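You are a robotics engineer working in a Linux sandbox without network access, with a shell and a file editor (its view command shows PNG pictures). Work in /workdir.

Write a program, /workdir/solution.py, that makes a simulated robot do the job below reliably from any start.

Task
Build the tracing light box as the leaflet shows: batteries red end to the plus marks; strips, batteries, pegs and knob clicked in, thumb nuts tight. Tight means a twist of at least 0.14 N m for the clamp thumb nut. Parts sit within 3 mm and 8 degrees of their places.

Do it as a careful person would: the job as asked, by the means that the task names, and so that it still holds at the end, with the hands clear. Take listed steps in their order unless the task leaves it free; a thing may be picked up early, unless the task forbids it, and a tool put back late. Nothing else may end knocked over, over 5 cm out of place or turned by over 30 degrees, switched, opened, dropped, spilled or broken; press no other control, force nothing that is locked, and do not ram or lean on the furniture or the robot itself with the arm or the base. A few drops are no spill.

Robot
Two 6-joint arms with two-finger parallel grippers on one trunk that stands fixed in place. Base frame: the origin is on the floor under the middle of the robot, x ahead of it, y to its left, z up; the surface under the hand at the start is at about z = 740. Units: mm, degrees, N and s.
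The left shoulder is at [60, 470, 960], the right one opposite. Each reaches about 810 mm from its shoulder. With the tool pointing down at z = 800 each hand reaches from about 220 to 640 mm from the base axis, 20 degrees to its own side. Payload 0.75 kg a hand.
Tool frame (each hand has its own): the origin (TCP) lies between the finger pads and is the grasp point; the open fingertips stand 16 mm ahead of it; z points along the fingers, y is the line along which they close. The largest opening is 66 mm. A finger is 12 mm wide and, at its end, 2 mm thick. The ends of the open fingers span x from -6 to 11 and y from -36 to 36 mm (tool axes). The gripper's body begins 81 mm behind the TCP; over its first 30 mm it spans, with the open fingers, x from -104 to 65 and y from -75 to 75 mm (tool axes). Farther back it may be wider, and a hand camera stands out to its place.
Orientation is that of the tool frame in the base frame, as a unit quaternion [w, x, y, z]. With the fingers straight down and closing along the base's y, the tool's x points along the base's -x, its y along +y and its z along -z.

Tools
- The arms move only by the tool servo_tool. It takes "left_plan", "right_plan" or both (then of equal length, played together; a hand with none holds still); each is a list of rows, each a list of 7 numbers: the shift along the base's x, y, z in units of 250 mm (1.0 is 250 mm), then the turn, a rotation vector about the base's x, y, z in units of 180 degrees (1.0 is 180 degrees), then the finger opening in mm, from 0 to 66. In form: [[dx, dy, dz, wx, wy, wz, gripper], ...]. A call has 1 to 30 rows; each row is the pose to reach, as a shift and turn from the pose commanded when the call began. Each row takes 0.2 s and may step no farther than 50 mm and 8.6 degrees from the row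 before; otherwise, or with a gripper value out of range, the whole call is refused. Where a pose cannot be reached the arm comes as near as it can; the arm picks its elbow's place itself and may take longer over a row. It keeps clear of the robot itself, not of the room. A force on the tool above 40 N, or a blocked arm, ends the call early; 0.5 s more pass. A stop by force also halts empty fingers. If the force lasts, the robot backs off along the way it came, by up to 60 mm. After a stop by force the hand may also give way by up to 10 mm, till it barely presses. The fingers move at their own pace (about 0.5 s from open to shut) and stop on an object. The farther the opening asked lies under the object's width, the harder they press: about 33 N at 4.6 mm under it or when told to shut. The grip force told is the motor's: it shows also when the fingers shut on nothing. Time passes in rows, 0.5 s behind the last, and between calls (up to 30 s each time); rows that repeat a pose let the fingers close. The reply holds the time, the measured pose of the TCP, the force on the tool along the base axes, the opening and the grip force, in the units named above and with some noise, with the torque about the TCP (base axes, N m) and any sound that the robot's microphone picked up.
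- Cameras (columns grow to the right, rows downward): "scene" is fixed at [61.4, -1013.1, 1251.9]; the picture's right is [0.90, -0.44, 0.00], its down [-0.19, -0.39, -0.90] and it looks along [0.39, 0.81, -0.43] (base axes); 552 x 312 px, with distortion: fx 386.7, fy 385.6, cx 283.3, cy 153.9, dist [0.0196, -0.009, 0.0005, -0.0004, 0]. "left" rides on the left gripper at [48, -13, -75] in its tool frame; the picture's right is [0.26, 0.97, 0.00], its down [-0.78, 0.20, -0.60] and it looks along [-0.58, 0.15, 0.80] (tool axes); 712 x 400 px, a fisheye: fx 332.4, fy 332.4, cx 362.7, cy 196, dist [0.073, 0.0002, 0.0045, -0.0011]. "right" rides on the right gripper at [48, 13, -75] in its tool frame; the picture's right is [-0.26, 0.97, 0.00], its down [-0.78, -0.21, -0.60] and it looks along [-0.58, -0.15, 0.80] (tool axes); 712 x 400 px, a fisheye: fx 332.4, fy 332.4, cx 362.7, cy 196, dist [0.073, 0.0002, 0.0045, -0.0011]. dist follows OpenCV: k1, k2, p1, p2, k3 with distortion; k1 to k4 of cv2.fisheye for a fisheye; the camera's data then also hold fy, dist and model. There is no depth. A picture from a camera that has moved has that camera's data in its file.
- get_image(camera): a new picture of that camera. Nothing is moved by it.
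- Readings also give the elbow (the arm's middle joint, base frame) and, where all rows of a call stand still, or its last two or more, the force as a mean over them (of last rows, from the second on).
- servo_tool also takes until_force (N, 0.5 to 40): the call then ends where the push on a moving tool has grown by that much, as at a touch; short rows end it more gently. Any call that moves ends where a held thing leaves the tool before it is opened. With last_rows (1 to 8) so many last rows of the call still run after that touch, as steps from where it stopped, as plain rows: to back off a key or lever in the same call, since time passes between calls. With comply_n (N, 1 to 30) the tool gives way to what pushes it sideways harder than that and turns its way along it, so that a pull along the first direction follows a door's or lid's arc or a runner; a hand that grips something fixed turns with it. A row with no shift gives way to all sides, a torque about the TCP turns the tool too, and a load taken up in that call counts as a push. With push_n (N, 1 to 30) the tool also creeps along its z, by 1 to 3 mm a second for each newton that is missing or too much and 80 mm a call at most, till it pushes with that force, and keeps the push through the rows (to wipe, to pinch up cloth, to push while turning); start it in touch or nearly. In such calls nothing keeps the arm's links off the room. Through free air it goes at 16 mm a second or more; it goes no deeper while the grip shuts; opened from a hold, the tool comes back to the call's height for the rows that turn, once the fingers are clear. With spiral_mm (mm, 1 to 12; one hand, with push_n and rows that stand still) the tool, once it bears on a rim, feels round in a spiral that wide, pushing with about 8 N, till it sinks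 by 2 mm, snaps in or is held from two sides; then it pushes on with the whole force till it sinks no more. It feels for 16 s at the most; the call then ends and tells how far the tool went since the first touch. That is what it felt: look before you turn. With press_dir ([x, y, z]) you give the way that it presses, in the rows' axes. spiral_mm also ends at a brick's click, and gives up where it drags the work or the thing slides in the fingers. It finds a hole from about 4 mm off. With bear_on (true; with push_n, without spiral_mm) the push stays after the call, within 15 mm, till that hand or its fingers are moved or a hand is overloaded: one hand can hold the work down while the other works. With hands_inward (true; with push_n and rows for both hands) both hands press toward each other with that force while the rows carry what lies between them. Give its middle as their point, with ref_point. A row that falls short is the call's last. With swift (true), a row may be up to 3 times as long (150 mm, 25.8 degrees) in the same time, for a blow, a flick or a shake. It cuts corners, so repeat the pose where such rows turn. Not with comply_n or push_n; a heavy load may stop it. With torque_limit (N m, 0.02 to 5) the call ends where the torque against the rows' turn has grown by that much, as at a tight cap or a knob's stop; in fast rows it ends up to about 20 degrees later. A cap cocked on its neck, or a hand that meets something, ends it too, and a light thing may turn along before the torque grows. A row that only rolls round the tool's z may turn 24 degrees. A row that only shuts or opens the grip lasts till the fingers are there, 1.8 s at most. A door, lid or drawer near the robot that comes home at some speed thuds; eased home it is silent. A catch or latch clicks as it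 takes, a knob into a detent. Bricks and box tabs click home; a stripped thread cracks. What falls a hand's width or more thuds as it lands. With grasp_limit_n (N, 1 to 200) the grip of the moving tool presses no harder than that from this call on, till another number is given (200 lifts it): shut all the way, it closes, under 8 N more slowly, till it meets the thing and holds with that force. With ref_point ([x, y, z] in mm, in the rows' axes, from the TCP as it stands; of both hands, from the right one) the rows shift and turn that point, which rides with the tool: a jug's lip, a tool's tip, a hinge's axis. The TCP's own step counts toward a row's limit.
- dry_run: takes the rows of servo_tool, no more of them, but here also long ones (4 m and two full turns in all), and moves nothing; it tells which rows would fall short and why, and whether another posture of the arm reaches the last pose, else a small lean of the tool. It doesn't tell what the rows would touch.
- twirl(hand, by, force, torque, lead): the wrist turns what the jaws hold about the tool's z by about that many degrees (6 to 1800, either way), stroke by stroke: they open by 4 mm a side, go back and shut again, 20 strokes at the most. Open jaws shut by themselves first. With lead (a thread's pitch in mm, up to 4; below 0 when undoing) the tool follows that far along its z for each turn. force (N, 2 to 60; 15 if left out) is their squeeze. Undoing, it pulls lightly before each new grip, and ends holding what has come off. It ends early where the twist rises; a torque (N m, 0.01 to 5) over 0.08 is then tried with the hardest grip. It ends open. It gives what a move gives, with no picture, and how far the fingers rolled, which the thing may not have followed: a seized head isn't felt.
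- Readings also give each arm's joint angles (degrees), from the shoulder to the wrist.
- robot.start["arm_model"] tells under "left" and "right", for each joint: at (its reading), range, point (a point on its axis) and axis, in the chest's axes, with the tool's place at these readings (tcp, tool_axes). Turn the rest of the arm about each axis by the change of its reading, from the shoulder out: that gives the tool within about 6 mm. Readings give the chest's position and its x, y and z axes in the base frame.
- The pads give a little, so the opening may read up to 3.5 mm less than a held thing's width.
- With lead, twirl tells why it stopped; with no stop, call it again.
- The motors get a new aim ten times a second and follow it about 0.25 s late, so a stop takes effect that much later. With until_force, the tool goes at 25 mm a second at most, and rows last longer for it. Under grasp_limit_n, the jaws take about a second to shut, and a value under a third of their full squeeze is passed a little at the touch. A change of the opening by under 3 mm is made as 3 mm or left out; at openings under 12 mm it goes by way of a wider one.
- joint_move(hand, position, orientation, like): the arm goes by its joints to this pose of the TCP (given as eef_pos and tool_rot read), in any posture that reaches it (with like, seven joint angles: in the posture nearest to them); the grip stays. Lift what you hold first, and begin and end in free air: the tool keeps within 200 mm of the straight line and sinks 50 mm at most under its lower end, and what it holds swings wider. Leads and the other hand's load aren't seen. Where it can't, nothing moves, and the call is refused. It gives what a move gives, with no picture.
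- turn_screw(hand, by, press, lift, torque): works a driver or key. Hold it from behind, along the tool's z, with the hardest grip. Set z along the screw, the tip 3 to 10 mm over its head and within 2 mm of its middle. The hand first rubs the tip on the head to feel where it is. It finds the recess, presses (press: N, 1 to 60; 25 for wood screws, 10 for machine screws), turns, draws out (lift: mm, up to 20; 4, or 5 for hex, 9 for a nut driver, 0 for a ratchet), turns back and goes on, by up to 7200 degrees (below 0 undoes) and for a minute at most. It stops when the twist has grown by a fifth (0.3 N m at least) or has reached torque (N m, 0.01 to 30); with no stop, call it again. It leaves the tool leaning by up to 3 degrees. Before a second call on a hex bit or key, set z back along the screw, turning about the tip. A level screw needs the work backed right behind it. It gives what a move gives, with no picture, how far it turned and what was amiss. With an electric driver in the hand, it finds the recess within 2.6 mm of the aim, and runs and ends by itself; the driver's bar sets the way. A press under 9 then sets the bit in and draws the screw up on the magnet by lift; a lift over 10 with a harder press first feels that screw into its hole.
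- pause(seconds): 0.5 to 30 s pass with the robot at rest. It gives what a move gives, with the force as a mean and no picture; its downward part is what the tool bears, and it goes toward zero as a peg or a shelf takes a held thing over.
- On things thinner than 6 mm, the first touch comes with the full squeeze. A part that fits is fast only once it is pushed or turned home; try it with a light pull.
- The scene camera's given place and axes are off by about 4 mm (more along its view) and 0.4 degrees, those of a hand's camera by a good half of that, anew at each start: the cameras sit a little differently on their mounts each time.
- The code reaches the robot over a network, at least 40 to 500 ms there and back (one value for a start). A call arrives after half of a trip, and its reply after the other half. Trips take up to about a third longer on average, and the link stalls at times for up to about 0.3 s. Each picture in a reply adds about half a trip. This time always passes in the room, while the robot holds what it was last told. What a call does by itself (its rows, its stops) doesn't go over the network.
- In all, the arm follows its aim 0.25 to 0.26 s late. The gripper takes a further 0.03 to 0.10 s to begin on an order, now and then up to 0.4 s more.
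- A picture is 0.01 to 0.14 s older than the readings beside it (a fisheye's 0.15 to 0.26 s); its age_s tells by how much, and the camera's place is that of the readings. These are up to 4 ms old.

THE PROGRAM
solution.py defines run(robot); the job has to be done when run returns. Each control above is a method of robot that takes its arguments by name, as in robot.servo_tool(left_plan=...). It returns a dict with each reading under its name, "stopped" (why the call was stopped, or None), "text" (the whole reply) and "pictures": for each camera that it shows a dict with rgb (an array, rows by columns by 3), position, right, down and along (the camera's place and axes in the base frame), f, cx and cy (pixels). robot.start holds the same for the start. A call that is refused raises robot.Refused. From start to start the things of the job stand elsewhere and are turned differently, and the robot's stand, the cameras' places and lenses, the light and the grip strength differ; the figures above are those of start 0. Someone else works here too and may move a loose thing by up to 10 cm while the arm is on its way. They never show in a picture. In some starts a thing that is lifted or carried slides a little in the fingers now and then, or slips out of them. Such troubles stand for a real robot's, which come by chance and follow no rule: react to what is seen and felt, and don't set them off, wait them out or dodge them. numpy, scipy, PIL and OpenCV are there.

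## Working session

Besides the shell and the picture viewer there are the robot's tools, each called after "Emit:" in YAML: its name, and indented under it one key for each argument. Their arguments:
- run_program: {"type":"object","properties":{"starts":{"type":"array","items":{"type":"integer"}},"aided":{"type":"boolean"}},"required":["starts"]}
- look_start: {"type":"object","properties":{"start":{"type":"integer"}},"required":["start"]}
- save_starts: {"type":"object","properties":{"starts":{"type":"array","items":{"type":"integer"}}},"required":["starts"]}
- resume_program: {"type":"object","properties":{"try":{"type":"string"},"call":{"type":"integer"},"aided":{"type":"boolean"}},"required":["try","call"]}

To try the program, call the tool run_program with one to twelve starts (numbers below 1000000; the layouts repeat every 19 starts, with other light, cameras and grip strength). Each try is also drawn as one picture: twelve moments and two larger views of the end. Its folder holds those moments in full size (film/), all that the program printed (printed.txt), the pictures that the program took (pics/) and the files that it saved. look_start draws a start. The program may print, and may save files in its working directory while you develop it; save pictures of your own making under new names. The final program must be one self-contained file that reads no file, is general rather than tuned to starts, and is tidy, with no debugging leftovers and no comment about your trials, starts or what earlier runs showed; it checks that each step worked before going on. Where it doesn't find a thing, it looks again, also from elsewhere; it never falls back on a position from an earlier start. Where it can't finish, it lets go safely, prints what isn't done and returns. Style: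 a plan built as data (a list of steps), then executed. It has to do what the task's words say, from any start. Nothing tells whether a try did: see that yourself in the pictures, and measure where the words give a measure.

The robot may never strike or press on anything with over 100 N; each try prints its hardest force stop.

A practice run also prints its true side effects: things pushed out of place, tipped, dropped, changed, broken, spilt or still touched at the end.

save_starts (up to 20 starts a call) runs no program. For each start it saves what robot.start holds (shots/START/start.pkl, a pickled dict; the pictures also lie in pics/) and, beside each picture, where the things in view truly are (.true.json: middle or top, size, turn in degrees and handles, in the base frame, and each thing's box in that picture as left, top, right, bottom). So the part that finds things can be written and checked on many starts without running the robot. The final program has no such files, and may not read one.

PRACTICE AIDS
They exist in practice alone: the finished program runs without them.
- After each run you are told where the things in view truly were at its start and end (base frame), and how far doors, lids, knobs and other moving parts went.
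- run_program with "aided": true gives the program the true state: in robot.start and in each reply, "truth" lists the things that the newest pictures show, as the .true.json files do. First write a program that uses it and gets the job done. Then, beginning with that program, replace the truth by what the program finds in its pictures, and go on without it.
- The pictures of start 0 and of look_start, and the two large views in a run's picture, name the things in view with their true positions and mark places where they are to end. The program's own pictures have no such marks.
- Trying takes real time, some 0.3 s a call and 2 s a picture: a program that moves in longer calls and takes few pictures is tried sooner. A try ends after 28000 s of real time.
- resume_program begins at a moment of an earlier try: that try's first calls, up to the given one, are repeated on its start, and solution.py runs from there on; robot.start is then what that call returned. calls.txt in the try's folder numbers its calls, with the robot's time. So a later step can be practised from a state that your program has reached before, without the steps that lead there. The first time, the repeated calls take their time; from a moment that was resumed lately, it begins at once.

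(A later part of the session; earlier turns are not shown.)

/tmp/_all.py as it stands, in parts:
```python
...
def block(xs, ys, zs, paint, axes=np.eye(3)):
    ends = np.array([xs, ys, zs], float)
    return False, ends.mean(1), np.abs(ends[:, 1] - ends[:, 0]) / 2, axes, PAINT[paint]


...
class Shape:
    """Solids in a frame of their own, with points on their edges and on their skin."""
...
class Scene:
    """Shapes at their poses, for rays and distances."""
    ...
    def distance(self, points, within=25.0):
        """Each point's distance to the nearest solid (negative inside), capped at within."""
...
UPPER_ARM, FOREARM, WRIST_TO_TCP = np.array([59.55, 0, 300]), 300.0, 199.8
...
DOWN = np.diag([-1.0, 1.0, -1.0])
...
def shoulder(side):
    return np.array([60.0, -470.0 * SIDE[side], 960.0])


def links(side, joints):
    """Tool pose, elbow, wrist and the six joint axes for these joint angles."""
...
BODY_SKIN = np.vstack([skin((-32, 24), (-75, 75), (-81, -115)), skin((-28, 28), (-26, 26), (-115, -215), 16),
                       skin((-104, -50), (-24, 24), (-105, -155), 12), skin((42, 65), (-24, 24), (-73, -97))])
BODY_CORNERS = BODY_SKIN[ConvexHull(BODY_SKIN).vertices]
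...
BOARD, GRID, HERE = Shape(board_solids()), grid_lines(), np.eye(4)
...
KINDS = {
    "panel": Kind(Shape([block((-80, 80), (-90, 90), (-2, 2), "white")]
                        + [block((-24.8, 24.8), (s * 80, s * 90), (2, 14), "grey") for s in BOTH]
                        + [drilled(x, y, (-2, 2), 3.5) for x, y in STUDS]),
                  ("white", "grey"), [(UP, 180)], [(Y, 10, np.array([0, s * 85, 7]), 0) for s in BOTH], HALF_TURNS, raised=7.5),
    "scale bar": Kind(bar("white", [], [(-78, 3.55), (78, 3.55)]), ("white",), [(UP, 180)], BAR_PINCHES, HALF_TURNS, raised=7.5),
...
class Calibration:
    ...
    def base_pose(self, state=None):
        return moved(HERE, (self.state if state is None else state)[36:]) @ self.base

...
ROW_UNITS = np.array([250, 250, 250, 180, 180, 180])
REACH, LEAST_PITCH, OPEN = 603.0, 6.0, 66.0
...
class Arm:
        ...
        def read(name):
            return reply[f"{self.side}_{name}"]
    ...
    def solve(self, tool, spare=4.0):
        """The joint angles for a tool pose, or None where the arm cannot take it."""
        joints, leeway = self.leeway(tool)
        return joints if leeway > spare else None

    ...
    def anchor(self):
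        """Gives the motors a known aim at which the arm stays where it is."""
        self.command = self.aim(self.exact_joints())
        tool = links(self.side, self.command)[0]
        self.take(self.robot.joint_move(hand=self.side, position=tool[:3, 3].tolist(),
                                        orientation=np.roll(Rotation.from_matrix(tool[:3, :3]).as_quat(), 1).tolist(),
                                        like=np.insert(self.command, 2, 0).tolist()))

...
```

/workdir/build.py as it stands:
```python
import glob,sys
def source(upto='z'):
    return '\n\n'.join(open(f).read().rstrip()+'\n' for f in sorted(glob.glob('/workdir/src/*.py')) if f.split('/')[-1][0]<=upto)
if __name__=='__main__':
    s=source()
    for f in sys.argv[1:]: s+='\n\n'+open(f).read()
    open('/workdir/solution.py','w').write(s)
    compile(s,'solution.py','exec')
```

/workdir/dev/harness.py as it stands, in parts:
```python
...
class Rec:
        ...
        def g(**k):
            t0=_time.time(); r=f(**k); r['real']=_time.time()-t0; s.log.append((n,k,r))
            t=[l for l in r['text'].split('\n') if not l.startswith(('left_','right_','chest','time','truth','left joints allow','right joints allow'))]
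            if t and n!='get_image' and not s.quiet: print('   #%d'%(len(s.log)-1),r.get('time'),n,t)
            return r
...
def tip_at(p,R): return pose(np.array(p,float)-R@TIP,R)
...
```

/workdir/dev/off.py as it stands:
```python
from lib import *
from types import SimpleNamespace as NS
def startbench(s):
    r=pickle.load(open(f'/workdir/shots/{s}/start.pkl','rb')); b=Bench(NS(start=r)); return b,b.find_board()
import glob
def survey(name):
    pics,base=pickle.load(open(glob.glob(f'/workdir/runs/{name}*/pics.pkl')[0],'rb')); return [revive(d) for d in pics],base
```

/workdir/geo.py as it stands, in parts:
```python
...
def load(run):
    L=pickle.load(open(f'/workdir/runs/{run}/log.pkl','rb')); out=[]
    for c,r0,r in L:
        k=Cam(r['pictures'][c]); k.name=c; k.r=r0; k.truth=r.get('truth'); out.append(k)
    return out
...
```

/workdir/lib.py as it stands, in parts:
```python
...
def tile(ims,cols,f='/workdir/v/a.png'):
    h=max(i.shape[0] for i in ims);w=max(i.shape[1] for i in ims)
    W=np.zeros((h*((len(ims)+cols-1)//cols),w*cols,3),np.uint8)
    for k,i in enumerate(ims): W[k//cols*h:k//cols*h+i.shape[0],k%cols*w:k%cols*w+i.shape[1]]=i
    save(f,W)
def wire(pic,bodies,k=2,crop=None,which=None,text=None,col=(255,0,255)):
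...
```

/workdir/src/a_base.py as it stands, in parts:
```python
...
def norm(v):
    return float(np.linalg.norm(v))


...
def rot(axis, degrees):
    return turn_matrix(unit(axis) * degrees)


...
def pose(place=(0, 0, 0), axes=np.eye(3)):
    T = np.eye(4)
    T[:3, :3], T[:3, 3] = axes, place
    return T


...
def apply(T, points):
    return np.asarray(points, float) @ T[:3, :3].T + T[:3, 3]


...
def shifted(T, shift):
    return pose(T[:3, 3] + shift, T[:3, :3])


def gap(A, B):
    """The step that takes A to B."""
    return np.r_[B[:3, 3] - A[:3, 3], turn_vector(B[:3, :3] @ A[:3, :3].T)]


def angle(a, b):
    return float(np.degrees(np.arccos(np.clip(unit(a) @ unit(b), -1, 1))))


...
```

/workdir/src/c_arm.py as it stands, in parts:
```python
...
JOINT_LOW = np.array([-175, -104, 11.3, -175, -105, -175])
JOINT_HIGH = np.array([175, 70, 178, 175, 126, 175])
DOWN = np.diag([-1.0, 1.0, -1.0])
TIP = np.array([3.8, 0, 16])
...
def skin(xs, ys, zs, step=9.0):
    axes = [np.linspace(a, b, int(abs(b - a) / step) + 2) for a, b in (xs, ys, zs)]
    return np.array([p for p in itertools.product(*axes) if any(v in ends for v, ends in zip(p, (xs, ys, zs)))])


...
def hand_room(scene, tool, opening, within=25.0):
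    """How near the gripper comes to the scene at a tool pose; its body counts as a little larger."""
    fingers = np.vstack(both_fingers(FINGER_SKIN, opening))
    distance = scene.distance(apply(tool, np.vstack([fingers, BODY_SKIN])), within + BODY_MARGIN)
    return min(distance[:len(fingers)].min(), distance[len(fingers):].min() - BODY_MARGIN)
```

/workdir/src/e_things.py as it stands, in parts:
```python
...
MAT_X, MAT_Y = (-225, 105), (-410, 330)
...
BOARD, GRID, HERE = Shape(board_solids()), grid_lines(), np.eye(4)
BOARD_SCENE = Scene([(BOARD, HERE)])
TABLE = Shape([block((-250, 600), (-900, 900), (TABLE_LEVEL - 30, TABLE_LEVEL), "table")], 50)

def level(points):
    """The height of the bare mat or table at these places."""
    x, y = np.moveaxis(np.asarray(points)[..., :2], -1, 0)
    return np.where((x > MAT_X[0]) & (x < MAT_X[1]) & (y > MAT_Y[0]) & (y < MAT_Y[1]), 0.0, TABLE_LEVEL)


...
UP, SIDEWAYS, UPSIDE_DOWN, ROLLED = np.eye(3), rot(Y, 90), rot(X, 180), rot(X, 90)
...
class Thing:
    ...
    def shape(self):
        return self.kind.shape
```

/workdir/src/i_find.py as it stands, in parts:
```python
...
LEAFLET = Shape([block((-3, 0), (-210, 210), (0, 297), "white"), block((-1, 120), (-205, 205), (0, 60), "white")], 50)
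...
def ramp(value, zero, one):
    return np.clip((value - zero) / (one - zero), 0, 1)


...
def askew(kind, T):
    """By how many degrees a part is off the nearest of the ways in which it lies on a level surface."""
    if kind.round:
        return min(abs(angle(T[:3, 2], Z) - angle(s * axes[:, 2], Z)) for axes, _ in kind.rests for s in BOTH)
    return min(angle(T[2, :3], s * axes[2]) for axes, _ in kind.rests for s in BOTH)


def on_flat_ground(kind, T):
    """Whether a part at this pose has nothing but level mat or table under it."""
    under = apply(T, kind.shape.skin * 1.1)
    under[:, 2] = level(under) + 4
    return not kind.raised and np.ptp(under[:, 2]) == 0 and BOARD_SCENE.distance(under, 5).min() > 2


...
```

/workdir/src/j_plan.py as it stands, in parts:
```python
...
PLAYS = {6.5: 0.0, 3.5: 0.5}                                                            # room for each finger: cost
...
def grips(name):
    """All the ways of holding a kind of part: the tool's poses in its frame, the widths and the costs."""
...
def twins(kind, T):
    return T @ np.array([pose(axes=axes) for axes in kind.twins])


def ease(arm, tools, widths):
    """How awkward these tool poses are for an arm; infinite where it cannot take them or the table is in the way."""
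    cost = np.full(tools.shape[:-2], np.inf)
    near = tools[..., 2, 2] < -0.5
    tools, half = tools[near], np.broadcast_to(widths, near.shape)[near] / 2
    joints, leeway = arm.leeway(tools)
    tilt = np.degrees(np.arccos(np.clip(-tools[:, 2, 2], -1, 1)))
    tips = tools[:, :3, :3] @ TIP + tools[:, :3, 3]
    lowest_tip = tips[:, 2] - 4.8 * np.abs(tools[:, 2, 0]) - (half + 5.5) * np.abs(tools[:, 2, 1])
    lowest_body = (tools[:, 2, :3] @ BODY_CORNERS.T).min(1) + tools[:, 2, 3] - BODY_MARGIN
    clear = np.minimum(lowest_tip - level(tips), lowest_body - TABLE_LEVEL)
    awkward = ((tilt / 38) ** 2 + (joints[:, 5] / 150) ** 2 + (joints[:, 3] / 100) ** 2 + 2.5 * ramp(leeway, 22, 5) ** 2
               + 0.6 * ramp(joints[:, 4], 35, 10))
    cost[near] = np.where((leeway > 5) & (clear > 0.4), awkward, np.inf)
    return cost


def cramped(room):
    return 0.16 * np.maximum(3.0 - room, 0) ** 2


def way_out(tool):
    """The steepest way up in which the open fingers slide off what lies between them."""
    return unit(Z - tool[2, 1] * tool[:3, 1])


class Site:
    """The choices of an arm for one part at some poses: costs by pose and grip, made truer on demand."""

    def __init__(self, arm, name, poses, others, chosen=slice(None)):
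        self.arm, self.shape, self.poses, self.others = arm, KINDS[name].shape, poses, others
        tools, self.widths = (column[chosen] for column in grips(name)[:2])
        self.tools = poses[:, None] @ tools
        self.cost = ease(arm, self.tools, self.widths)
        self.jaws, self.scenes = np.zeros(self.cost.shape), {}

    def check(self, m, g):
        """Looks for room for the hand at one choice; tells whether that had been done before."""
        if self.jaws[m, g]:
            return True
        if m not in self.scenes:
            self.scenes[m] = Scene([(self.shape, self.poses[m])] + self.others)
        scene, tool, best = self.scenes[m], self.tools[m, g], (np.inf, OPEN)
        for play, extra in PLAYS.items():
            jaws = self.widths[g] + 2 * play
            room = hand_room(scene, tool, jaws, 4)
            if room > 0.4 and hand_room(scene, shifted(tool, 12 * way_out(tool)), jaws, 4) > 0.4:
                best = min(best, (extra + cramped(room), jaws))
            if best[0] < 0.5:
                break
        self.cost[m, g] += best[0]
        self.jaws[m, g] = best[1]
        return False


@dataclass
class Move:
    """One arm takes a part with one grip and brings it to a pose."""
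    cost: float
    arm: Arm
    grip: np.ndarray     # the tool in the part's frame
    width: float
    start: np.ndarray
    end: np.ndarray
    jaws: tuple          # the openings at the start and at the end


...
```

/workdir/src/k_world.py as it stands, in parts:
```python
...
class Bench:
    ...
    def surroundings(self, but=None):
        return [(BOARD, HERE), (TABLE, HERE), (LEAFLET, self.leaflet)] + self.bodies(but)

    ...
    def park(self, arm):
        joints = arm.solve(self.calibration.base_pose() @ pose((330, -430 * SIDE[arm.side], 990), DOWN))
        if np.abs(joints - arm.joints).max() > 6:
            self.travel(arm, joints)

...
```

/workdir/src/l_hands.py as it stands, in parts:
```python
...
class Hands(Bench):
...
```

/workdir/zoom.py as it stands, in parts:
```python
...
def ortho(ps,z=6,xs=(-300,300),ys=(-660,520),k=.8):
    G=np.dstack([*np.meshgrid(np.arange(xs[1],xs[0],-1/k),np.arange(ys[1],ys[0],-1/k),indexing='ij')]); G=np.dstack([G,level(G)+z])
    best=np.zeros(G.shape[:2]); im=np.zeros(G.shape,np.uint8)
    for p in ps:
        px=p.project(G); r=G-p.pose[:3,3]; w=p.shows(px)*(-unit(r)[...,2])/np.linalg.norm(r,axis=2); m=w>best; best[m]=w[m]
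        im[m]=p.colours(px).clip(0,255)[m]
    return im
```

```bash
cd /workdir; head -12 runs/010_start0/printed.txt | cut -c1-400; cat > dev/sheet.py <<'E'
from off import *
from zoom import *
import sys
ps,base=survey(sys.argv[1]); ims=[]
for i,p in enumerate(ps):
    if hasattr(p,'held'):
        n,T=p.held; ims.append(wire(p,[(KINDS[n].shape,T),(BOARD,HERE)],1,(110,0,610,330),[0],str(i)))
tile(ims,3)
E
./py dev/sheet.py 010; cat > /tmp/s.py <<'E'
import pickle
L=pickle.load(open('/workdir/runs/010_start0/log.pkl','rb'))
for n,k,r in L:
    if r.get('stopped'): print(r['stopped'],[l for l in r['text'].split('\n') if not l.startswith(('left_','chest'))]); break
E
./py /tmp/s.py
```

```text
[('pan', np.float64(1.3)), ('sca', np.float64(1.4)), ('peg', np.float64(1.3)), ('bat', np.float64(1.2)), ('bat', np.float64(1.2)), ('bat', np.float64(1.2)), ('bat', np.float64(1.2)), ('str', np.float64(1.5)), ('str', np.float64(1.5)), ('str', np.float64(1.3)), ('str', np.float64(1.3)), ('str', np.float64(1.3)), ('nut', np.float64(1.4)), ('nut', np.float64(1.4)), ('nut', np.float64(1.4)), ('nut', n
battery right worth 1.26 hold err [-0.2  0.  -1.1 -0.1 -0.1 -0.1] o 12.6 64.0
 fit 0.50 0.52 [-0.3  0.3  0.3 -0.   0.1 -0.1] [-1.  -1.1 23.9] [-0.3  0.2  0.2] F[-10.7  -6.   -1. ] o12.6 t70
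 entry [-0.1 -0.7 15.8] [-0.2  0.1 -0.1] F[-1.5 -0.8 -0.2] o12.6 t72
 homed [-1.  -1.3 15.4] [-0.6  0.4  0.2] F[-7.8 -5.4 -0.1] o12.6 t76
 down [0.9 0.3 4.3] [ 0.1 -0.1  0. ] F[-3.8 -1.1  7.3] o12.6 t78 
  F 4 [0.7 0.3 3.5] [ 0.1 -0.1  0.1] F[7.1 5.  6.9] o12.6 t79 
  F 9 [-0.6 -0.3 -0.1] [ 0. -0. -0.] F[10.6  5.6 11.6] o12.6 t80 heard: snap
  F 14 [-0.7 -0.5 -0.2] [ 0.1  0.  -0.2] F[16.3  9.3 19.8] o12.6 t82 
  F 20 [-0.6 -1.8 -4.4] [ 0.   0.3 -0.2] F[13.9  6.5 28.4] o12.6 t83 
  F 26 [-0.4 -1.7 -4.5] [ 0.   0.1 -0.2] F[-1.7 -0.8 -1.4] o12.6 t85 stops so far: 1, the hardest at 41 N
 eased [-0.5 -1.6 -4. ] [ 0.   0.3 -0.2] F[-9.5 -5.5 -1.4] o12.6 t86
stopped in row 3 (right hand): the force on the tool passed its limit at 41 N (the readings are from after the stop); the commanded pose is now the measured one ['time: 84.2', 'right_eef_pos: [567.5, -191.7, 776.7]', 'right_tool_rot: [0.055, -0.696, 0.712, -0.074]', 'right_contact_force: [1.7, 1.1, 1.3]', 'right_mean force: [10.55, 4.26, 36.34]', 'right_ft_torque: [0.06, 0.06, 0.01]', 'right_opening: 12.6', 'right_gripper_force: 32.7', 'right_joint angles: [31.1, 53.0, 0.0, 60.6, -8.1, 58.5, -53.9]', 'right_elbow: [295.9, -328.2, 1093.0]', "right joints allow a turn about the tool's z of: [230.0, -120.0]", 'stops so far: 1, the hardest at 41 N', 'stopped in row 3 (right hand): the force on the tool passed its limit at 41 N (the readings are from after the stop); the commanded pose is now the measured one']
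```

View /workdir/v/a.png

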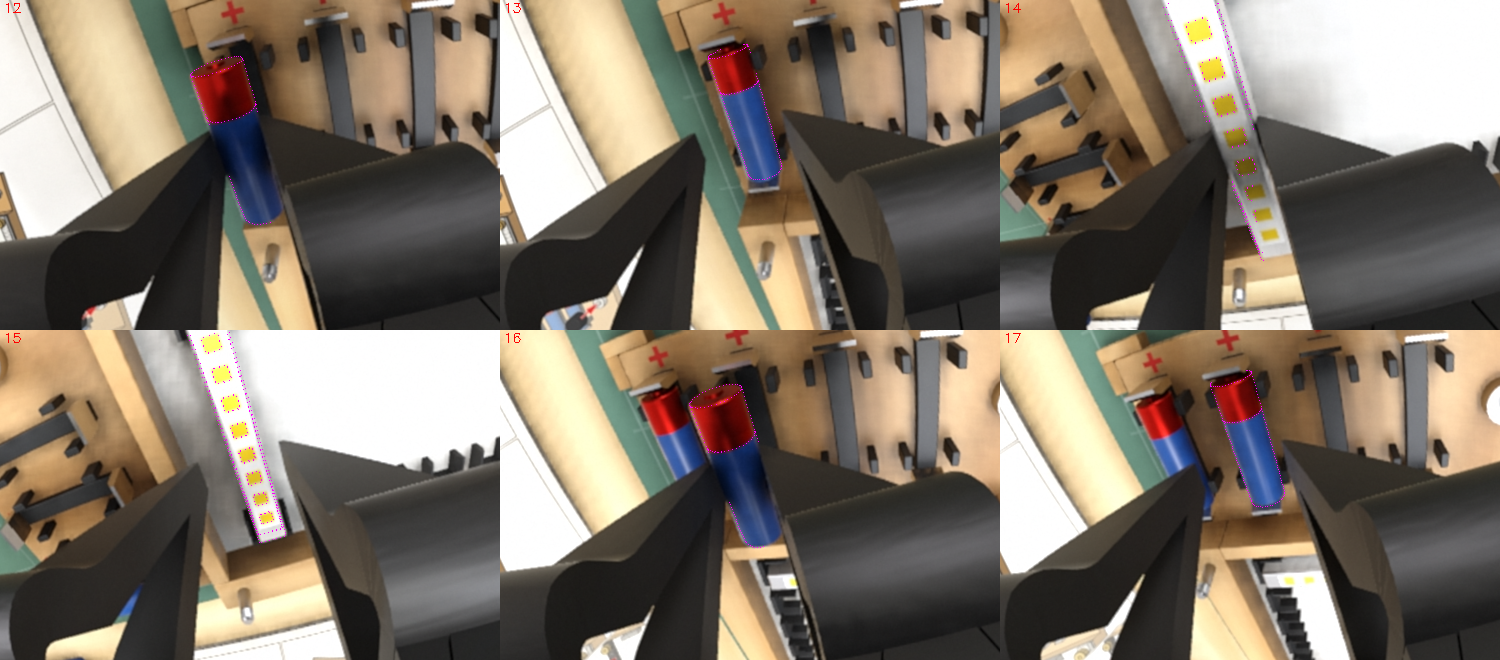

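```bash
cd /workdir; ls runs/010_start0/pics | tail -22 | tr '\n' ' '; cat > /tmp/s.py <<'E'
from off import *
L=pickle.load(open('/workdir/runs/010_start0/log.pkl','rb'))
ims=[]
for i,(n,k,r) in enumerate(L):
    if 125<r['time']<150:
        print(i,n,r['time'],r['right_eef_pos'],r['right_opening'],r['right_contact_force'])
        if n=='get_image': ims.append(r['pictures']['right']['rgb'])
tile(ims[-2:],2)
E
./py /tmp/s.py
```

```text
030_right.json 030_right.png 033_right.json 033_right.png 041_right.json 041_right.png 058_right.json 058_right.png 061_right.json 061_right.png 069_right.json 069_right.png 085_right.json 085_right.png 089_right.json 089_right.png 103_right.json 103_right.png 111_right.json 111_right.png 125_right.json 125_right.png Traceback (most recent call last):
  File "/tmp/s.py", line 5, in <module>
    if 125<r['time']<150:
           ~^^^^^^^^
KeyError: 'time'
```

View /workdir/v/a.png

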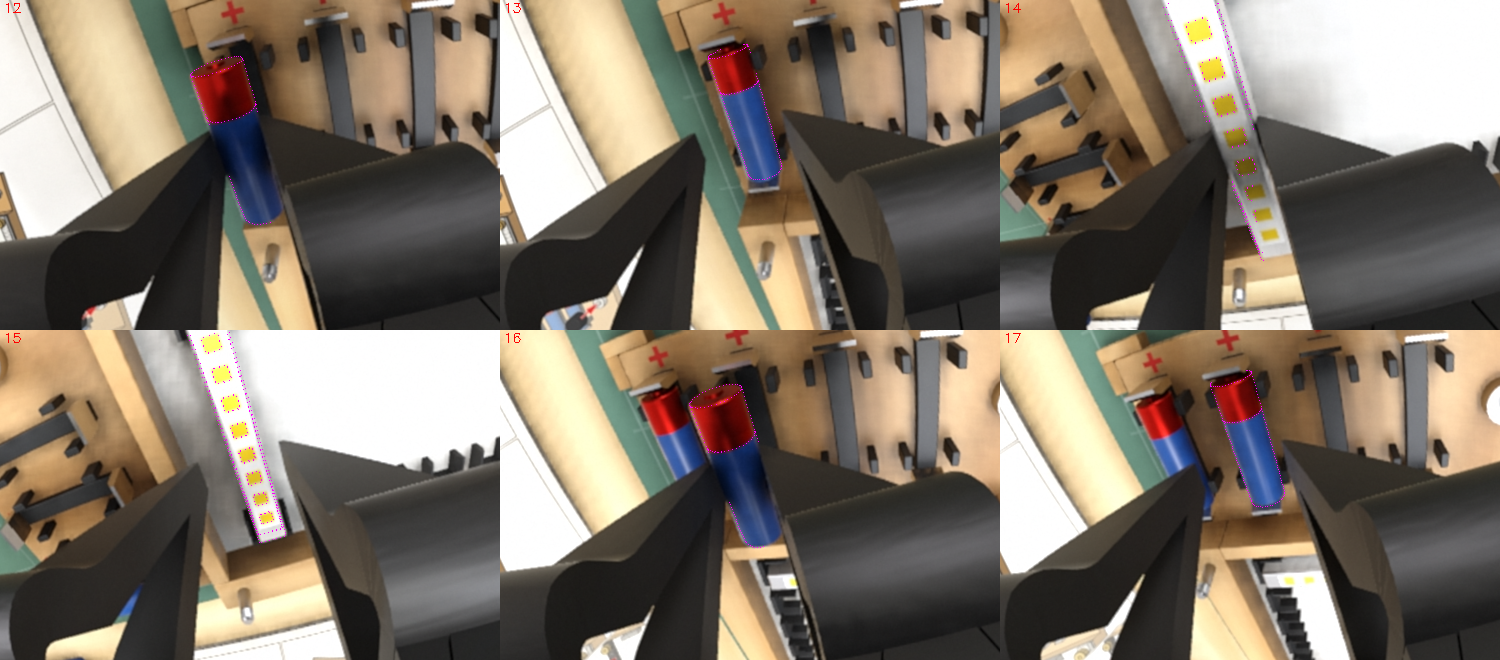

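```bash
cd /workdir; cat > /tmp/s.py <<'E'
from off import *
from zoom import *
L=pickle.load(open('/workdir/runs/010_start0/log.pkl','rb'))
t=0;ims=[]
for i,(n,k,r) in enumerate(L):
    t=r.get('time',t)
    if 128<t<150:
        if n=='get_image': ims.append(list(r['pictures'].values())[0]['rgb'])
        else: print(i,n,t,r['right_eef_pos'],r['right_opening'],r['left_eef_pos'],r['left_opening'])
tile([ortho(survey('010')[0][:12],k=.6)]+ims[-1:],2)
E
./py /tmp/s.py
```

```text
67 servo_tool 128.4 [505.4, -121.1, 806.9] 24.8 [336.0, 425.8, 990.4] 65.9
69 servo_tool 135.8 [335.2, -486.7, 834.9] 65.5 [336.0, 425.8, 990.4] 65.9
70 joint_move 136.7 [335.1, -486.7, 834.6] 65.5 [336.0, 425.8, 990.4] 65.9
72 servo_tool 138.3 [335.3, -486.1, 830.7] 34.6 [336.0, 425.8, 990.4] 65.9
73 joint_move 139.2 [335.8, -486.6, 830.9] 34.6 [336.0, 425.8, 990.4] 65.9
74 servo_tool 140.3 [335.9, -486.1, 829.4] 34.6 [336.0, 425.8, 990.4] 65.9
75 joint_move 141.2 [337.1, -487.3, 829.8] 34.6 [336.0, 425.8, 990.4] 65.9
76 servo_tool 142.1 [337.0, -487.3, 829.8] 34.6 [336.0, 425.8, 990.4] 65.9
77 joint_move 143.0 [337.0, -487.3, 829.8] 34.6 [336.0, 425.9, 990.4] 65.9
78 servo_tool 144.2 [337.2, -487.6, 829.9] 0.0 [336.0, 425.8, 990.4] 65.9
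79 servo_tool 146.4 [335.9, -487.3, 828.7] 40.0 [336.0, 425.9, 990.4] 65.9
80 servo_tool 148.7 [334.6, -487.9, 857.0] 40.0 [336.0, 425.9, 990.4] 65.9
```

View /workdir/v/a.png

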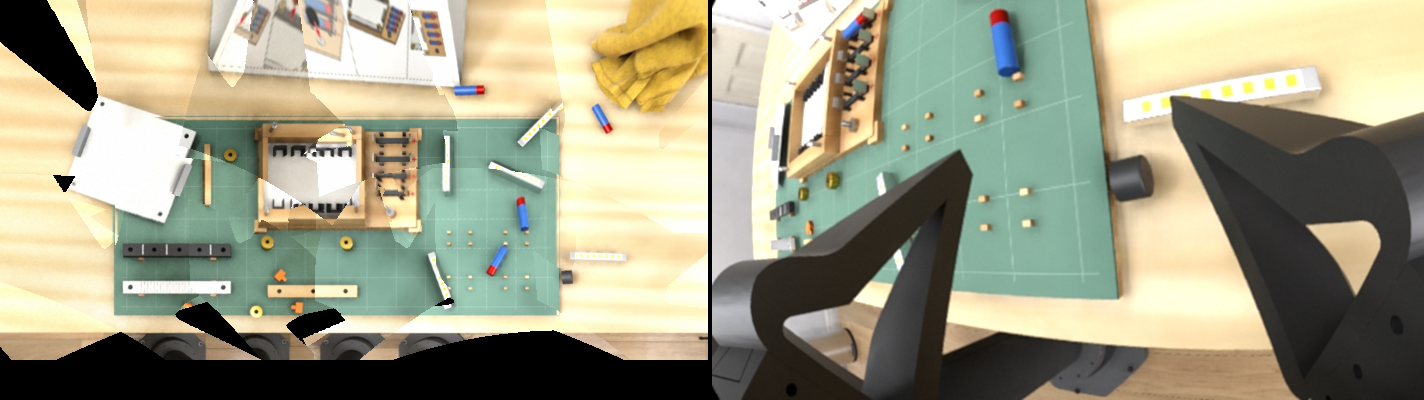

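```bash
cd /workdir; cat > /tmp/s.py <<'E'
from off import *
L=pickle.load(open('/workdir/runs/010_start0/log.pkl','rb'))
for i in (69,72): print([l for l in L[i][2]['text'].split('\n') if not l.startswith(('left_','chest','right_c','right_f','right_g'))])
print([(j['range']) for j in L[0][2]['arm_model']['right']['joints']] if 'joints' in L[0][2]['arm_model']['right'] else L[0][2]['arm_model']['right'])
E
./py /tmp/s.py
```

```text
['time: 135.8', 'right_eef_pos: [335.2, -486.7, 834.9]', 'right_tool_rot: [-0.193, 0.917, -0.006, 0.348]', 'right_opening: 65.5', 'right_joint angles: [-30.5, 3.3, 0.0, 158.4, 102.8, 40.0, 54.1]', 'right_elbow: [126.1, -509.2, 1256.1]', "right hand out of reach, approached as far as the arm can: row 30 (row 30: the arm would meet the robot's body; short by 14.0 mm and 1.0 degrees)", "right joints allow a turn about the tool's z of: [120.0, -230.0]", 'stops so far: 2, the hardest at 41 N']
['time: 138.3', 'right_eef_pos: [335.3, -486.1, 830.7]', 'right_tool_rot: [-0.193, 0.918, -0.006, 0.347]', 'right_opening: 34.6', 'right_joint angles: [-30.2, 4.5, 0.0, 158.5, 104.4, 40.0, 52.3]', 'right_elbow: [131.9, -512.1, 1254.1]', "right hand out of reach, approached as far as the arm can: row 2 (row 2: the arm would meet the robot's body; short by 7.0 mm and 1.0 degrees)", "right joints allow a turn about the tool's z of: [120.0, -220.0]", 'stops so far: 2, the hardest at 41 N']
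{'at': [30.04, -6.14, 0.0, 95.99, 0.02, 91.34, 29.94], 'range': [[-175.0, 175.0], [-104.0, 70.0], [0.0, 0.0], [2.0, 178.0], [-175.0, 175.0], [-105.0, 126.0], [-175.0, 175.0]], 'point': [[60.0, -470.0, -48.0], [60.0, -470.0, 0.0], [60.0, -470.0, 0.0], [83.5, -456.4, 304.7], [256.6, -356.3, 305.2], [343.1, -306.2, 305.5], [341.3, -307.3, 200.7]], 'axis': [[0.0, 0.0, 1.0], [-0.5007, 0.8656, 0.0], [0.0, 0.0, 0.0], [-0.5007, 0.8656, 0.0], [0.8656, 0.5007, 0.0027], [-0.5007, 0.8656, 0.0003], [-0.0181, -0.0101, -0.9998]], 'slides': [False, False, False, False, False, False, False], 'tcp': [339.6, -308.2, 105.8], 'tool_axes': [[-0.9999, -0.001, 0.0173], [-0.0012, 0.9999, -0.01], [-0.0173, -0.0101, -0.9998]]}
```

```bash
cd /workdir; cat > dev/e4.py <<'E'
def run(robot):
    print(os.getcwd()); b=Hands(robot); R=b.arms['right']; rng=np.random.default_rng(0); res=[]
    R.anchor(); b.calibration.base=HERE; b.park(R); start=links('right',R.command)[0]
    while len(res)<260:
        Rm=rot(Z,rng.uniform(-180,180))@rot(Y,rng.uniform(0,55))@rot(Z,rng.uniform(-180,180))@DOWN
        T=tip_at((rng.uniform(270,420),rng.uniform(-600,0),rng.uniform(745,790)),Rm); q=R.solve(T)
        if q is None or apply(T,BODY_CORNERS)[:,2].min()<742 or (apply(T,BODY_CORNERS)[:,0].min()>270 and q[2]<135): continue
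        path=[links('right',R.command+(q-R.command)*u)[0] for u in (.2,.4,.6,.8,1)]
        try: r=robot.dry_run(right_plan=[(gap(start,P)/ROW_UNITS).tolist()+[66] for P in path])
        except robot.Refused as e: continue
        res.append((T,q,r['text']))
    pickle.dump(res,open('dry.pkl','wb'))
E
python build.py dev/harness.py dev/e4.py
```

```text
(no output)
```

Emit:
run_program:
  starts: [2]

```text
start 2: the program ran to its end; ended at 80 s after 262 calls; force stops 0; side effects: none; picture: runs/011_start2/film.png
truly, at the start (base frame, mm): diffuser panel middle [565.0, 297.0, 761.0], turned 0.0 degrees; peg bar middle [435.0, 215.0, 761.0], turned -90.0 degrees; scale bar middle [375.0, 215.0, 761.0], turned -90.0 degrees; battery middle [389.0, -177.0, 756.0], turned -8.0 degrees; battery middle [543.0, -206.0, 756.0], turned 176.0 degrees; battery middle [447.0, -439.0, 752.0], turned -57.0 degrees; battery middle [436.0, -269.0, 756.0], turned 30.0 degrees; led strip middle [535.0, -436.0, 746.0], turned 88.0 degrees; led strip middle [575.0, -326.0, 755.0], turned 37.0 degrees; led strip middle [642.0, -341.0, 755.0], turned -169.0 degrees; led strip middle [500.0, -327.0, 755.0], turned 3.0 degrees; led strip middle [660.0, -436.0, 746.0], turned 16.0 degrees; clamp thumb nut middle [349.0, 33.0, 755.0], turned -73.0 degrees; clamp thumb nut middle [436.0, 88.0, 755.0], turned -149.0 degrees; clamp thumb nut middle [427.0, -40.0, 755.0], turned -90.0 degrees; clamp thumb nut middle [427.0, -95.0, 755.0], turned -90.0 degrees
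truly, at the end (base frame, mm): diffuser panel middle [565.0, 297.0, 761.0], turned 0.0 degrees; peg bar middle [435.0, 215.0, 761.0], turned -90.0 degrees; scale bar middle [375.0, 215.0, 761.0], turned -90.0 degrees; battery middle [389.0, -177.0, 756.0], turned -8.0 degrees; battery middle [447.0, -439.0, 752.0], turned -57.0 degrees; battery middle [436.0, -269.0, 756.0], turned 30.0 degrees; led strip middle [535.0, -436.0, 746.0], turned 88.0 degrees; led strip middle [575.0, -326.0, 755.0], turned 37.0 degrees; led strip middle [642.0, -341.0, 755.0], turned -169.0 degrees; led strip middle [500.0, -327.0, 755.0], turned 3.0 degrees; led strip middle [660.0, -436.0, 746.0], turned 16.0 degrees; clamp thumb nut middle [349.0, 33.0, 755.0], turned -73.0 degrees; clamp thumb nut middle [436.0, 88.0, 755.0], turned -149.0 degrees; clamp thumb nut middle [427.0, -40.0, 755.0], turned -90.0 degrees; clamp thumb nut middle [427.0, -95.0, 755.0], turned -90.0 degrees; flat peg middle [579.0, 143.0, 753.0], turned 50.0 degrees
/workdir/runs/011_start2
```

```bash
cd /workdir; cat > /tmp/s.py <<'E'
from off import *
res=pickle.load(open('/workdir/runs/011_start2/dry.pkl','rb'))
bad=np.array(['row 5' in t and 'robot' in t.split('row 5')[1][:80] for T,q,t in res]); print(bad.sum(),len(bad)); print([t[:300] for (T,q,t),b in zip(res,bad) if b][:2],[t[:200] for (T,q,t),b in zip(res,bad) if not b][:1])
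rows=[]
for (T,q,t),b in zip(res,bad):
    C=apply(T,BODY_SKIN); w=T[:3,3]-WRIST_TO_TCP*T[:3,2]; low=C[C[:,2]<860]
    rows.append((b,q[2],norm((w-shoulder('right'))[:2]),C[:,0].min(),low[:,0].min(),C[C[:,0]<230][:,2].min(initial=999),w[0],w[1],w[2],q[4],'short' in t))
rows=np.array(rows); print(rows[bad][np.argsort(rows[bad][:,1])][:22].round(0)); g=rows[~bad]; print(g[np.argsort(g[:,4])][:6].round(0)); print(g[np.argsort(-g[:,1])][:5].round(0), g[:,-1].sum())
E
./py /tmp/s.py
```

```text
0 260
[] ['right hand would fall short: row 5 (row 5: joint 6 at its end (1 is at the shoulder); short by 11.0 mm and 33.0 degrees; another posture of the arm reaches the last pose)']Traceback (most recent call last):
  File "/tmp/s.py", line 7, in <module>
    rows.append((b,q[2],norm((w-shoulder('right'))[:2]),C[:,0].min(),low[:,0].min(),C[C[:,0]<230][:,2].min(initial=999),w[0],w[1],w[2],q[4],'short' in t))
                                                                     ~~~~~~~~~~~~^^
    return umr_minimum(a, axis, None, out, keepdims, initial, where)
ValueError: zero-size array to reduction operation minimum which has no identity
```

```bash
cd /workdir; cat > /tmp/s.py <<'E'
from off import *
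import re,collections
res=pickle.load(open('/workdir/runs/011_start2/dry.pkl','rb'))
print(collections.Counter(re.sub(r'[\d.]+','#',t)[:110] for T,q,t in res).most_common(6))
bad=np.array(['robot' in t or 'itself' in t for T,q,t in res]); ok=np.array(['short' not in t for T,q,t in res])
rows=[]
for (T,q,t) in res:
    C=apply(T,BODY_SKIN); w=T[:3,3]-WRIST_TO_TCP*T[:3,2]; low=C[C[:,2]<860]
    rows.append((q[2],norm((w-shoulder('right'))[:2]),C[:,0].min(),low[:,0].min(initial=999),w[0],w[1],w[2],q[4],q[3],q[5]))
rows=np.array(rows); print(rows[bad][:14].round(0)); g=rows[ok]; print(len(g)); print(g[np.argsort(g[:,3])][:5].round(0)); print(g[np.argsort(-g[:,0])][:5].round(0))
E
./py /tmp/s.py
```

```text
[('every row is in reach', 192), ('right hand would fall short: row # (row #: joint # at its end (# is at the shoulder); short by # mm and # degr', 30), ('right hand would fall short: row #, # (row #: joint # at its end (# is at the shoulder); short by # mm and # d', 19), ("right hand would fall short: row # (row #: the arm would meet the robot's body; short by # mm and # degrees; n", 14), ("right hand would fall short: row # (row #: the arm can't take that pose from this posture; short by # mm and #", 2), ("right hand would fall short: row #, # (row #: the arm can't take that pose from this posture; short by # mm an", 1)]
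[[ 154.  190.  142.  142.  230. -384.  918.   49.  132.   53.]
 [ 128.  317.  147.  159.  183. -177.  935.   35.  -64.   17.]
 [ 102.  421.  136.  136.  184.  -68.  904.   46.  -66.  -48.]
 [ 157.  172.  135.  999.  232. -487.  996.   16.  -10. -161.]
 [ 103.  420.  146.  146.  199.  -74.  921.   67.  -49.  -52.]
 [ 111.  388.  106.  139.  136.  -89.  914.   38.  -95.   82.]
 [ 119.  358.  166.  166.  215. -147.  955.   38.  -30.   -1.]
 [ 130.  305.  126.  163.  162. -182.  932.   28.  -89.  147.]
 [ 156.  182.  121.  160.  159. -623.  947.   35.   89. -164.]
 [ 130.  300.   81.  104.  113. -175.  888.   53.  -82.  159.]
 [ 149.  205.  130.  142.  164. -293.  882.   55. -129.   74.]
 [ 117.  365.  125.  125.  197. -132.  918.   20. -141.    8.]
 [ 169.  114.  102.  120.  173. -485.  971.   15. -158.  -63.]
 [ 155.  175.  145.  145.  231. -437.  885.   55.  124.   40.]]
192
[[ 149.  211.  137.  162.  177. -294.  907.   51.  -66.  146.]
 [ 153.  194.  172.  172.  218. -356.  916.   35.  156.  -13.]
 [ 104.  417.  166.  174.  204.  -78.  924.   71.  -33.   62.]
 [ 151.  207.  167.  176.  251. -390.  971.   14.  -30.  -89.]
 [ 158.  175.  173.  176.  235. -460.  956.   23.   88. -144.]]
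[[ 163.  140.  160.  204.  199. -486.  918.   47.  152. -119.]
 [ 160.  162.  187.  214.  221. -450.  937.   29.  156. -139.]
 [ 159.  164.  170.  184.  203. -390.  932.   39.  -95.  120.]
 [ 158.  172.  179.  193.  217. -541.  937.   32.  117.  -67.]
 [ 158.  163.  184.  191.  222. -449.  900.   54. -126.   11.]]
```

```bash
cd /workdir; sed -n '1,4p;40,42p' runs/010_start0/calls.txt | cut -c1-150; python - <<'E'
s=open('src/c_arm.py').read()
s=s.replace("JOINT_HIGH = np.array([175, 70, 178, 175, 126, 175])","JOINT_HIGH = np.array([175, 70, 152, 175, 126, 175])")
s=s.replace("DOWN = np.diag",'TRUNK = Shape([block((-100, 170), (-800, 800), (500, 950), "black")], 100)\nDOWN = np.diag')
open('src/c_arm.py','w').write(s)
s=open('src/k_world.py').read()
s=s.replace("(LEAFLET, self.leaflet)] +","(LEAFLET, self.leaflet), (TRUNK, self.calibration.base_pose())] +")
open('src/k_world.py','w').write(s)
s=open('src/e_things.py').read()
s=s.replace("BOARD_SCENE = Scene([(BOARD, HERE)])\n","FITTINGS = Shape(BOARD.solids[2:], 50)\n")
open('src/e_things.py','w').write(s)
s=open('src/i_find.py').read()
s=s.replace("BOARD_SCENE.distance(under, 5).min() > 2","Scene([(FITTINGS, HERE)]).distance(under, 5).min() > 2")
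open('src/i_find.py','w').write(s)
s=open('src/j_plan.py').read()
a=s.index("class Site:")
s=s[:a]+'''class Site:
    """The choices of an arm for one part at some poses: costs by pose and grip, made truer on demand."""

    def __init__(self, arm, name, poses, others, chosen=slice(None), leaning=False):
        self.arm, self.shape, self.poses, self.others = arm, KINDS[name].shape, poses, others
        self.grips, self.widths, self.own_cost = (column[chosen] for column in grips(name))
        self.leaning = np.broadcast_to(leaning, len(poses))
        self.cost = ease(arm, poses[:, None] @ self.grips, self.widths)
        self.jaws, self.scenes = np.zeros(self.cost.shape), {}

    def check(self, m, g):
        """Looks for room for the hand at one choice; tells whether that had been done before."""
        if self.jaws[m, g]:
            return True
        if m not in self.scenes:
            self.scenes[m] = Scene(self.others + ([] if self.leaning[m] else [(self.shape, self.poses[m])]))
        scene, tool, best = self.scenes[m], self.poses[m] @ self.grips[g], (np.inf, OPEN)
        for play, extra in PLAYS.items():
            jaws = self.widths[g] + 2 * play
            opened = shifted(tool, play * upper_finger(tool)) if self.leaning[m] else tool
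            room = hand_room(scene, opened, jaws, 4)
            if room > 0.4 and hand_room(scene, shifted(opened, 12 * way_out(tool)), jaws, 4) > 0.4:
                best = min(best, (extra + cramped(room), jaws))
            if best[0] < 0.5:
                break
        self.cost[m, g] += best[0]
        self.jaws[m, g] = best[1]
        return False

    def varied(self, count):
        """The best grips that have room here, no two of them much alike, with their costs."""
        found, left = [], np.zeros(len(self.widths))
        for _ in range(300):
            total = self.own_cost + self.cost.min(0) + left
            g = total.argmin()
            if np.isinf(total[g]) or len(found) == count:
                break
            if self.check(self.cost[:, g].argmin(), g):
                found.append((g, total[g]))
                same = np.einsum("gij,ij->g", self.grips[:, :3, :3], self.grips[g, :3, :3]) > 2.999
                left[same & (np.linalg.norm(self.grips[:, :3, 3] - self.grips[g, :3, 3], axis=1) < 12)] = np.inf
        return np.array([g for g, _ in found], int), np.array([cost for _, cost in found])


@dataclass
class Move:
    """One arm takes a part with one grip and brings it to a pose."""
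    cost: float
    arm: Arm
    grip: np.ndarray     # the tool in the part's frame
    width: float
    start: np.ndarray
    end: np.ndarray
    jaws: tuple          # the openings at the start and at the end
    choice: int          # which of the poses offered the end is


def cheapest(start, end):
    """The best move from one site to another, or None."""
    for _ in range(500):
        total = start.own_cost + start.cost.min(0) + end.cost.min(0)
        g = total.argmin()
        if np.isinf(total[g]):
            break
        m, n = start.cost[:, g].argmin(), end.cost[:, g].argmin()
        if start.check(m, g) and end.check(n, g):
            return Move(total[g], start.arm, start.grips[g], start.widths[g], start.poses[m], end.poses[n],
                        (start.jaws[m, g], end.jaws[n, g]), n)
    return None


def best_of(moves):
    return min(filter(None, moves), key=lambda move: move.cost, default=None)


def direct_move(arms, thing, target, others):
    """The best way of taking a part straight to its place, or None."""
    return best_of(cheapest(*(Site(arm, thing.name, twins(thing.kind, T), others) for T in (thing.pose, target))) for arm in arms)


def set_down(kind, place, axes):
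    """The pose of a part with these axes that touches the mat at a place."""
    return pose(np.r_[place[:2], -(kind.shape.skin @ axes[2]).min()], axes)


@cache
def leans(name, rest):
    """The turns from a way of lying out of which a part falls back into it, each with a cost."""
    kind, found = KINDS[name], [(np.eye(3), 0.0)]
    axes = kind.rests[rest][0]
    for line in (X, -X, Y, -Y):
        heights = np.array([set_down(kind, X, rot(line, a) @ axes)[2, 3] for a in range(60)])
        tipping = int(np.argmax(np.diff(heights[::2], append=-1) < 0)) * 2
        if heights.max() - heights[0] > 1 and heights[tipping] - heights[0] < 6:
            found += [(rot(line, a), 0.4 + a / 30) for a in {min(tipping - 4, 40), min(tipping - 12, 30), min(tipping - 22, 18)} if a > 8]
    return found


def free_spots(others):
    """Places on the mat with room about them, spread all over it."""
    places = np.array([(x, y, 3.0) for x in np.arange(MAT_X[0] + 25, MAT_X[1] - 20, 8) for y in np.arange(MAT_Y[0] + 25, MAT_Y[1] - 20, 8)])
    room = Scene(others).distance(places, 45)
    found = []
    while room.max() > 16:
        found.append(places[room.argmax()])
        room[np.linalg.norm(places - found[-1], axis=1) < 45] = 0
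    return found


def resting_places(arms, thing, target, others):
    """Ways of laying a part on the mat: which rest, the pose, and what it costs to go on from there."""
    kind, standing = thing.kind, [(FITTINGS, HERE)] + [body for body in others if body[0] not in (BOARD, TABLE)]
    scene, found = Scene(standing), []
    for spot, (rest, (axes, period)) in itertools.product(free_spots(standing), enumerate(kind.rests)):
        for turn in np.arange(0, max(period, 1), 20):
            T = set_down(kind, spot, rot(Z, turn) @ axes)
            outline = apply(T, kind.shape.skin[::3])
            room = scene.distance(outline, 20).min() if kind.shape.size > 20 else scene.distance(T[None, :3, 3], 40)[0] - kind.shape.size
            if room > 7 and (level(outline + 0.2 * (outline - spot)) == 0).all():
                found.append((rest, T, 1.5 * ramp(room, 20, 7)))
    rests, poses, cost = (np.array(column) for column in zip(*found))
    middle = np.mean([apply(arm.calibration.base_pose(), shoulder(arm.side)) for arm in arms], axis=0) + 280 * X
    onward = 25 + 12 * (poses[:, 2, 2] < -0.7) + 6 * (rests > 0) + np.linalg.norm((poses[:, :3, 3] - middle)[:, :2], axis=1) / 40
    for arm in arms:
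        chosen, costs = Site(arm, thing.name, twins(kind, target), others).varied(10)
        tools, widths = (column[chosen] for column in grips(thing.name)[:2])
        for twin in twins(kind, HERE) if len(chosen) else []:
            onward = np.minimum(onward, (ease(arm, poses[:, None] @ (twin @ tools), widths + 8, 9) + costs).min(1))
    return rests, poses, cost + onward


def detour(arms, thing, target, others):
    """The best move that lays a part down where it can be taken better, and how it will then lie; or None."""
    kind, options = thing.kind, []
    rests, lying, onward = resting_places(arms, thing, target, others)
    for arm in arms:
        start = twins(kind, thing.pose)
        chosen = Site(arm, thing.name, start, others).varied(22)[0]
        if not len(chosen):
            continue
        far = np.linalg.norm(lying[:, :3, 3] - apply(arm.calibration.base_pose(), shoulder(arm.side)), axis=1)
        rank = onward + np.maximum(far - 560, 0) / 25
        offers = []
        for k in np.concatenate([order[rests[order] == rest][:50] for order in [rank.argsort()] for rest in set(rests)]):
            about = lying[k, :3, :3] @ kind.rests[rests[k]][0].T
            for lean, cost in leans(thing.name, rests[k]):
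                T = set_down(kind, lying[k, :3, 3], about @ lean @ kind.rests[rests[k]][0])
                offers += [(k, twin, cost) for twin in twins(kind, T)[::3 if kind.round else 1]]
        which, poses, costs = (np.array(column) for column in zip(*offers))
        end = Site(arm, thing.name, poses, others, chosen, costs > 0)
        end.cost += (costs + onward[which])[:, None]
        move = cheapest(Site(arm, thing.name, start, others, chosen), end)
        if move:
            options.append((move, lying[which[move.choice]]))
    return min(options, key=lambda option: option[0].cost, default=None)
'''
s=s.replace('''def ease(arm, tools, widths):''','''def ease(arm, tools, widths, spare=5):''').replace("(leeway > 5) & (clear > 0.4)","(leeway > spare) & (clear > 0.4)").replace("(half + 5.5) * np.abs","(half + 2) * np.abs")
s=s.replace('''class Site:''','''def upper_finger(tool):
    """The way to the higher of the two fingers; it shrinks to nothing where they are level."""
    return tool[:3, 1] * np.clip(tool[2, 1] / 0.3, -1, 1)


class Site:''')
s=s.replace('''def best_of(moves):
    return min(filter(None, moves), key=lambda move: move.cost, default=None)


''','').replace('''    return best_of(cheapest(*(Site(arm, thing.name, twins(thing.kind, T), others) for T in (thing.pose, target))) for arm in arms)
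''','''    moves = [cheapest(*(Site(arm, thing.name, twins(thing.kind, T), others) for T in (thing.pose, target))) for arm in arms]
    return min(filter(None, moves), key=lambda move: move.cost, default=None)
''')
open('src/j_plan.py','w').write(s)
E
cat > dev/t_plan.py <<'E'
from off import *
TG={'panel':pose((0,0,31.6)),'scale bar':pose((-70,0,37.6)),'peg bar':pose((70,0,37.6)),'battery':pose((34,-135,20.4),ROLLED),'strip':pose((0,0,16.6)),'nut':pose((70,78,50)),'flat peg':pose((70,40,47.6)),'round peg':pose((70,0,47.6)),'knob':pose((-59,-135,25))}
tl=lambda m:[round(angle((T@m.grip)[:3,2],-Z)) for T in(m.start,m.end)]
for s in (2,3):
    b,_=startbench(s); th,base,Lf=pickle.load(open(f'/tmp/things{s}.pkl','rb')); b.calibration.base=base; b.calibration.state[36:]=0; b.leaflet=Lf
    b.things=[Thing(n,T,1) for n,T in th]; A=list(b.arms.values())
    for t in b.things:
        if t.name in('battery','panel','scale bar','peg bar') or t.name=='nut' and t.pose[2,2]>.9: continue
        out=f'{s} {t.name} {t.pose[:2,3].round()} t{angle(t.pose[:3,2],Z):.0f}'; others=b.surroundings(t)
        if t.name[-3:]=='peg': others+=[(KINDS[n].shape,TG[n]) for n in('panel','scale bar','peg bar')]
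        for k in range(4):
            t0=time.time(); m=direct_move(A,t,TG[t.name],others)
            if m: out+=f' | direct {m.arm.side} {m.cost:.1f} {tl(m)}'; break
            d=detour(A,t,TG[t.name],others)
            if not d: out+=' STUCK'; break
            m,t.pose=d; out+=f' | via {m.arm.side} {m.cost:.1f} {tl(m)} lean{askew(t.kind,m.end):.0f} {t.pose[:2,3]} t{angle(t.pose[:3,2],Z):.0f} {time.time()-t0:.1f}s'
        print(out); t.pose=None
E
./py dev/t_plan.py
```

```text
1 1.3 s joint_move
2 2.2 s joint_move
3 4.7 s servo_tool
4 8.4 s servo_tool
40 82.9 s servo_tool
41 84.2 s servo_tool
42 85.1 s joint_move
2 strip [ -55. -317.] t3 | direct right 6.5 [29, 30]
2 strip [  21. -316.] t4 | direct right 6.9 [30, 30]
2 strip [ -19. -427.] t88 | via right 14.1 [15, 54] lean38 [  24. -273.] t0 3.8s | direct right 6.9 [35, 35]
2 strip [  88. -331.] t6 | via right 8.9 [6, 0] lean0 [ -40. -337.] t0 3.1s | direct right 6.6 [35, 35]
2 strip [ 106. -427.] t86 | via right 14.1 [10, 53] lean38 [-144. -385.] t0 3.9s | direct right 6.4 [35, 35]
2 flat peg [-33. 122.] t90 | via left 29.8 [15, 15] lean0 [-128.   31.] t90 2.2s | via left 29.8 [10, 10] lean0 [-128.   31.] t90 3.2s | via left 29.8 [10, 10] lean0 [-128.   31.] t90 2.3s | via left 29.8 [10, 10] lean0 [-128.   31.] t90 4.8s
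2 round peg [-36. 191.] t91 | via left 10.3 [13, 10] lean0 [-128.   31.] t90 6.7s | direct right 7.7 [40, 50]
2 flat peg [ 27. 151.] t90 | via left 31.5 [20, 20] lean0 [-128.   31.] t90 1.4s | via left 29.8 [10, 10] lean0 [-128.   31.] t90 0.9s | via left 29.8 [10, 10] lean0 [-128.   31.] t90 1.5s | via left 29.8 [10, 10] lean0 [-128.   31.] t90 2.5s
2 knob [-173. -211.] t3 | direct right 0.7 [3, 0]
3 strip [  26. -260.] t2 | via right 4.1 [5, 5] lean0 [-200. -177.] t0 2.4s | direct left 2.2 [20, 20]
3 strip [ -48. -382.] t5 | via right 3.9 [5, 0] lean0 [-200. -177.] t0 2.3s | direct left 2.2 [20, 20]
3 strip [-144. -416.] t11 | via right 3.9 [8, 5] lean0 [-200. -177.] t0 2.6s | direct left 2.2 [20, 20]
3 strip [  74. -383.] t14 | via right 4.9 [14, 0] lean0 [-200. -177.] t0 5.1s | direct left 2.2 [20, 20]
3 nut [117.  56.] t90 | direct left 9.6 [48, 45]
3 round peg [-141.  -48.] t91 | via left 27.5 [4, 5] lean0 [-128.  -25.] t90 8.0s | via left 27.4 [0, 0] lean0 [-128.  -25.] t90 7.3s | via left 27.4 [0, 0] lean0 [-128.  -25.] t90 5.7s | via left 27.4 [0, 0] lean0 [-128.  -25.] t90 5.6s
3 flat peg [116.  -8.] t179 STUCK
3 knob [ 117. -195.] t92 | via right 11.7 [30, 30] lean0 [-128.  -25.] t90 2.6s | direct left 5.1 [41, 50]
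```

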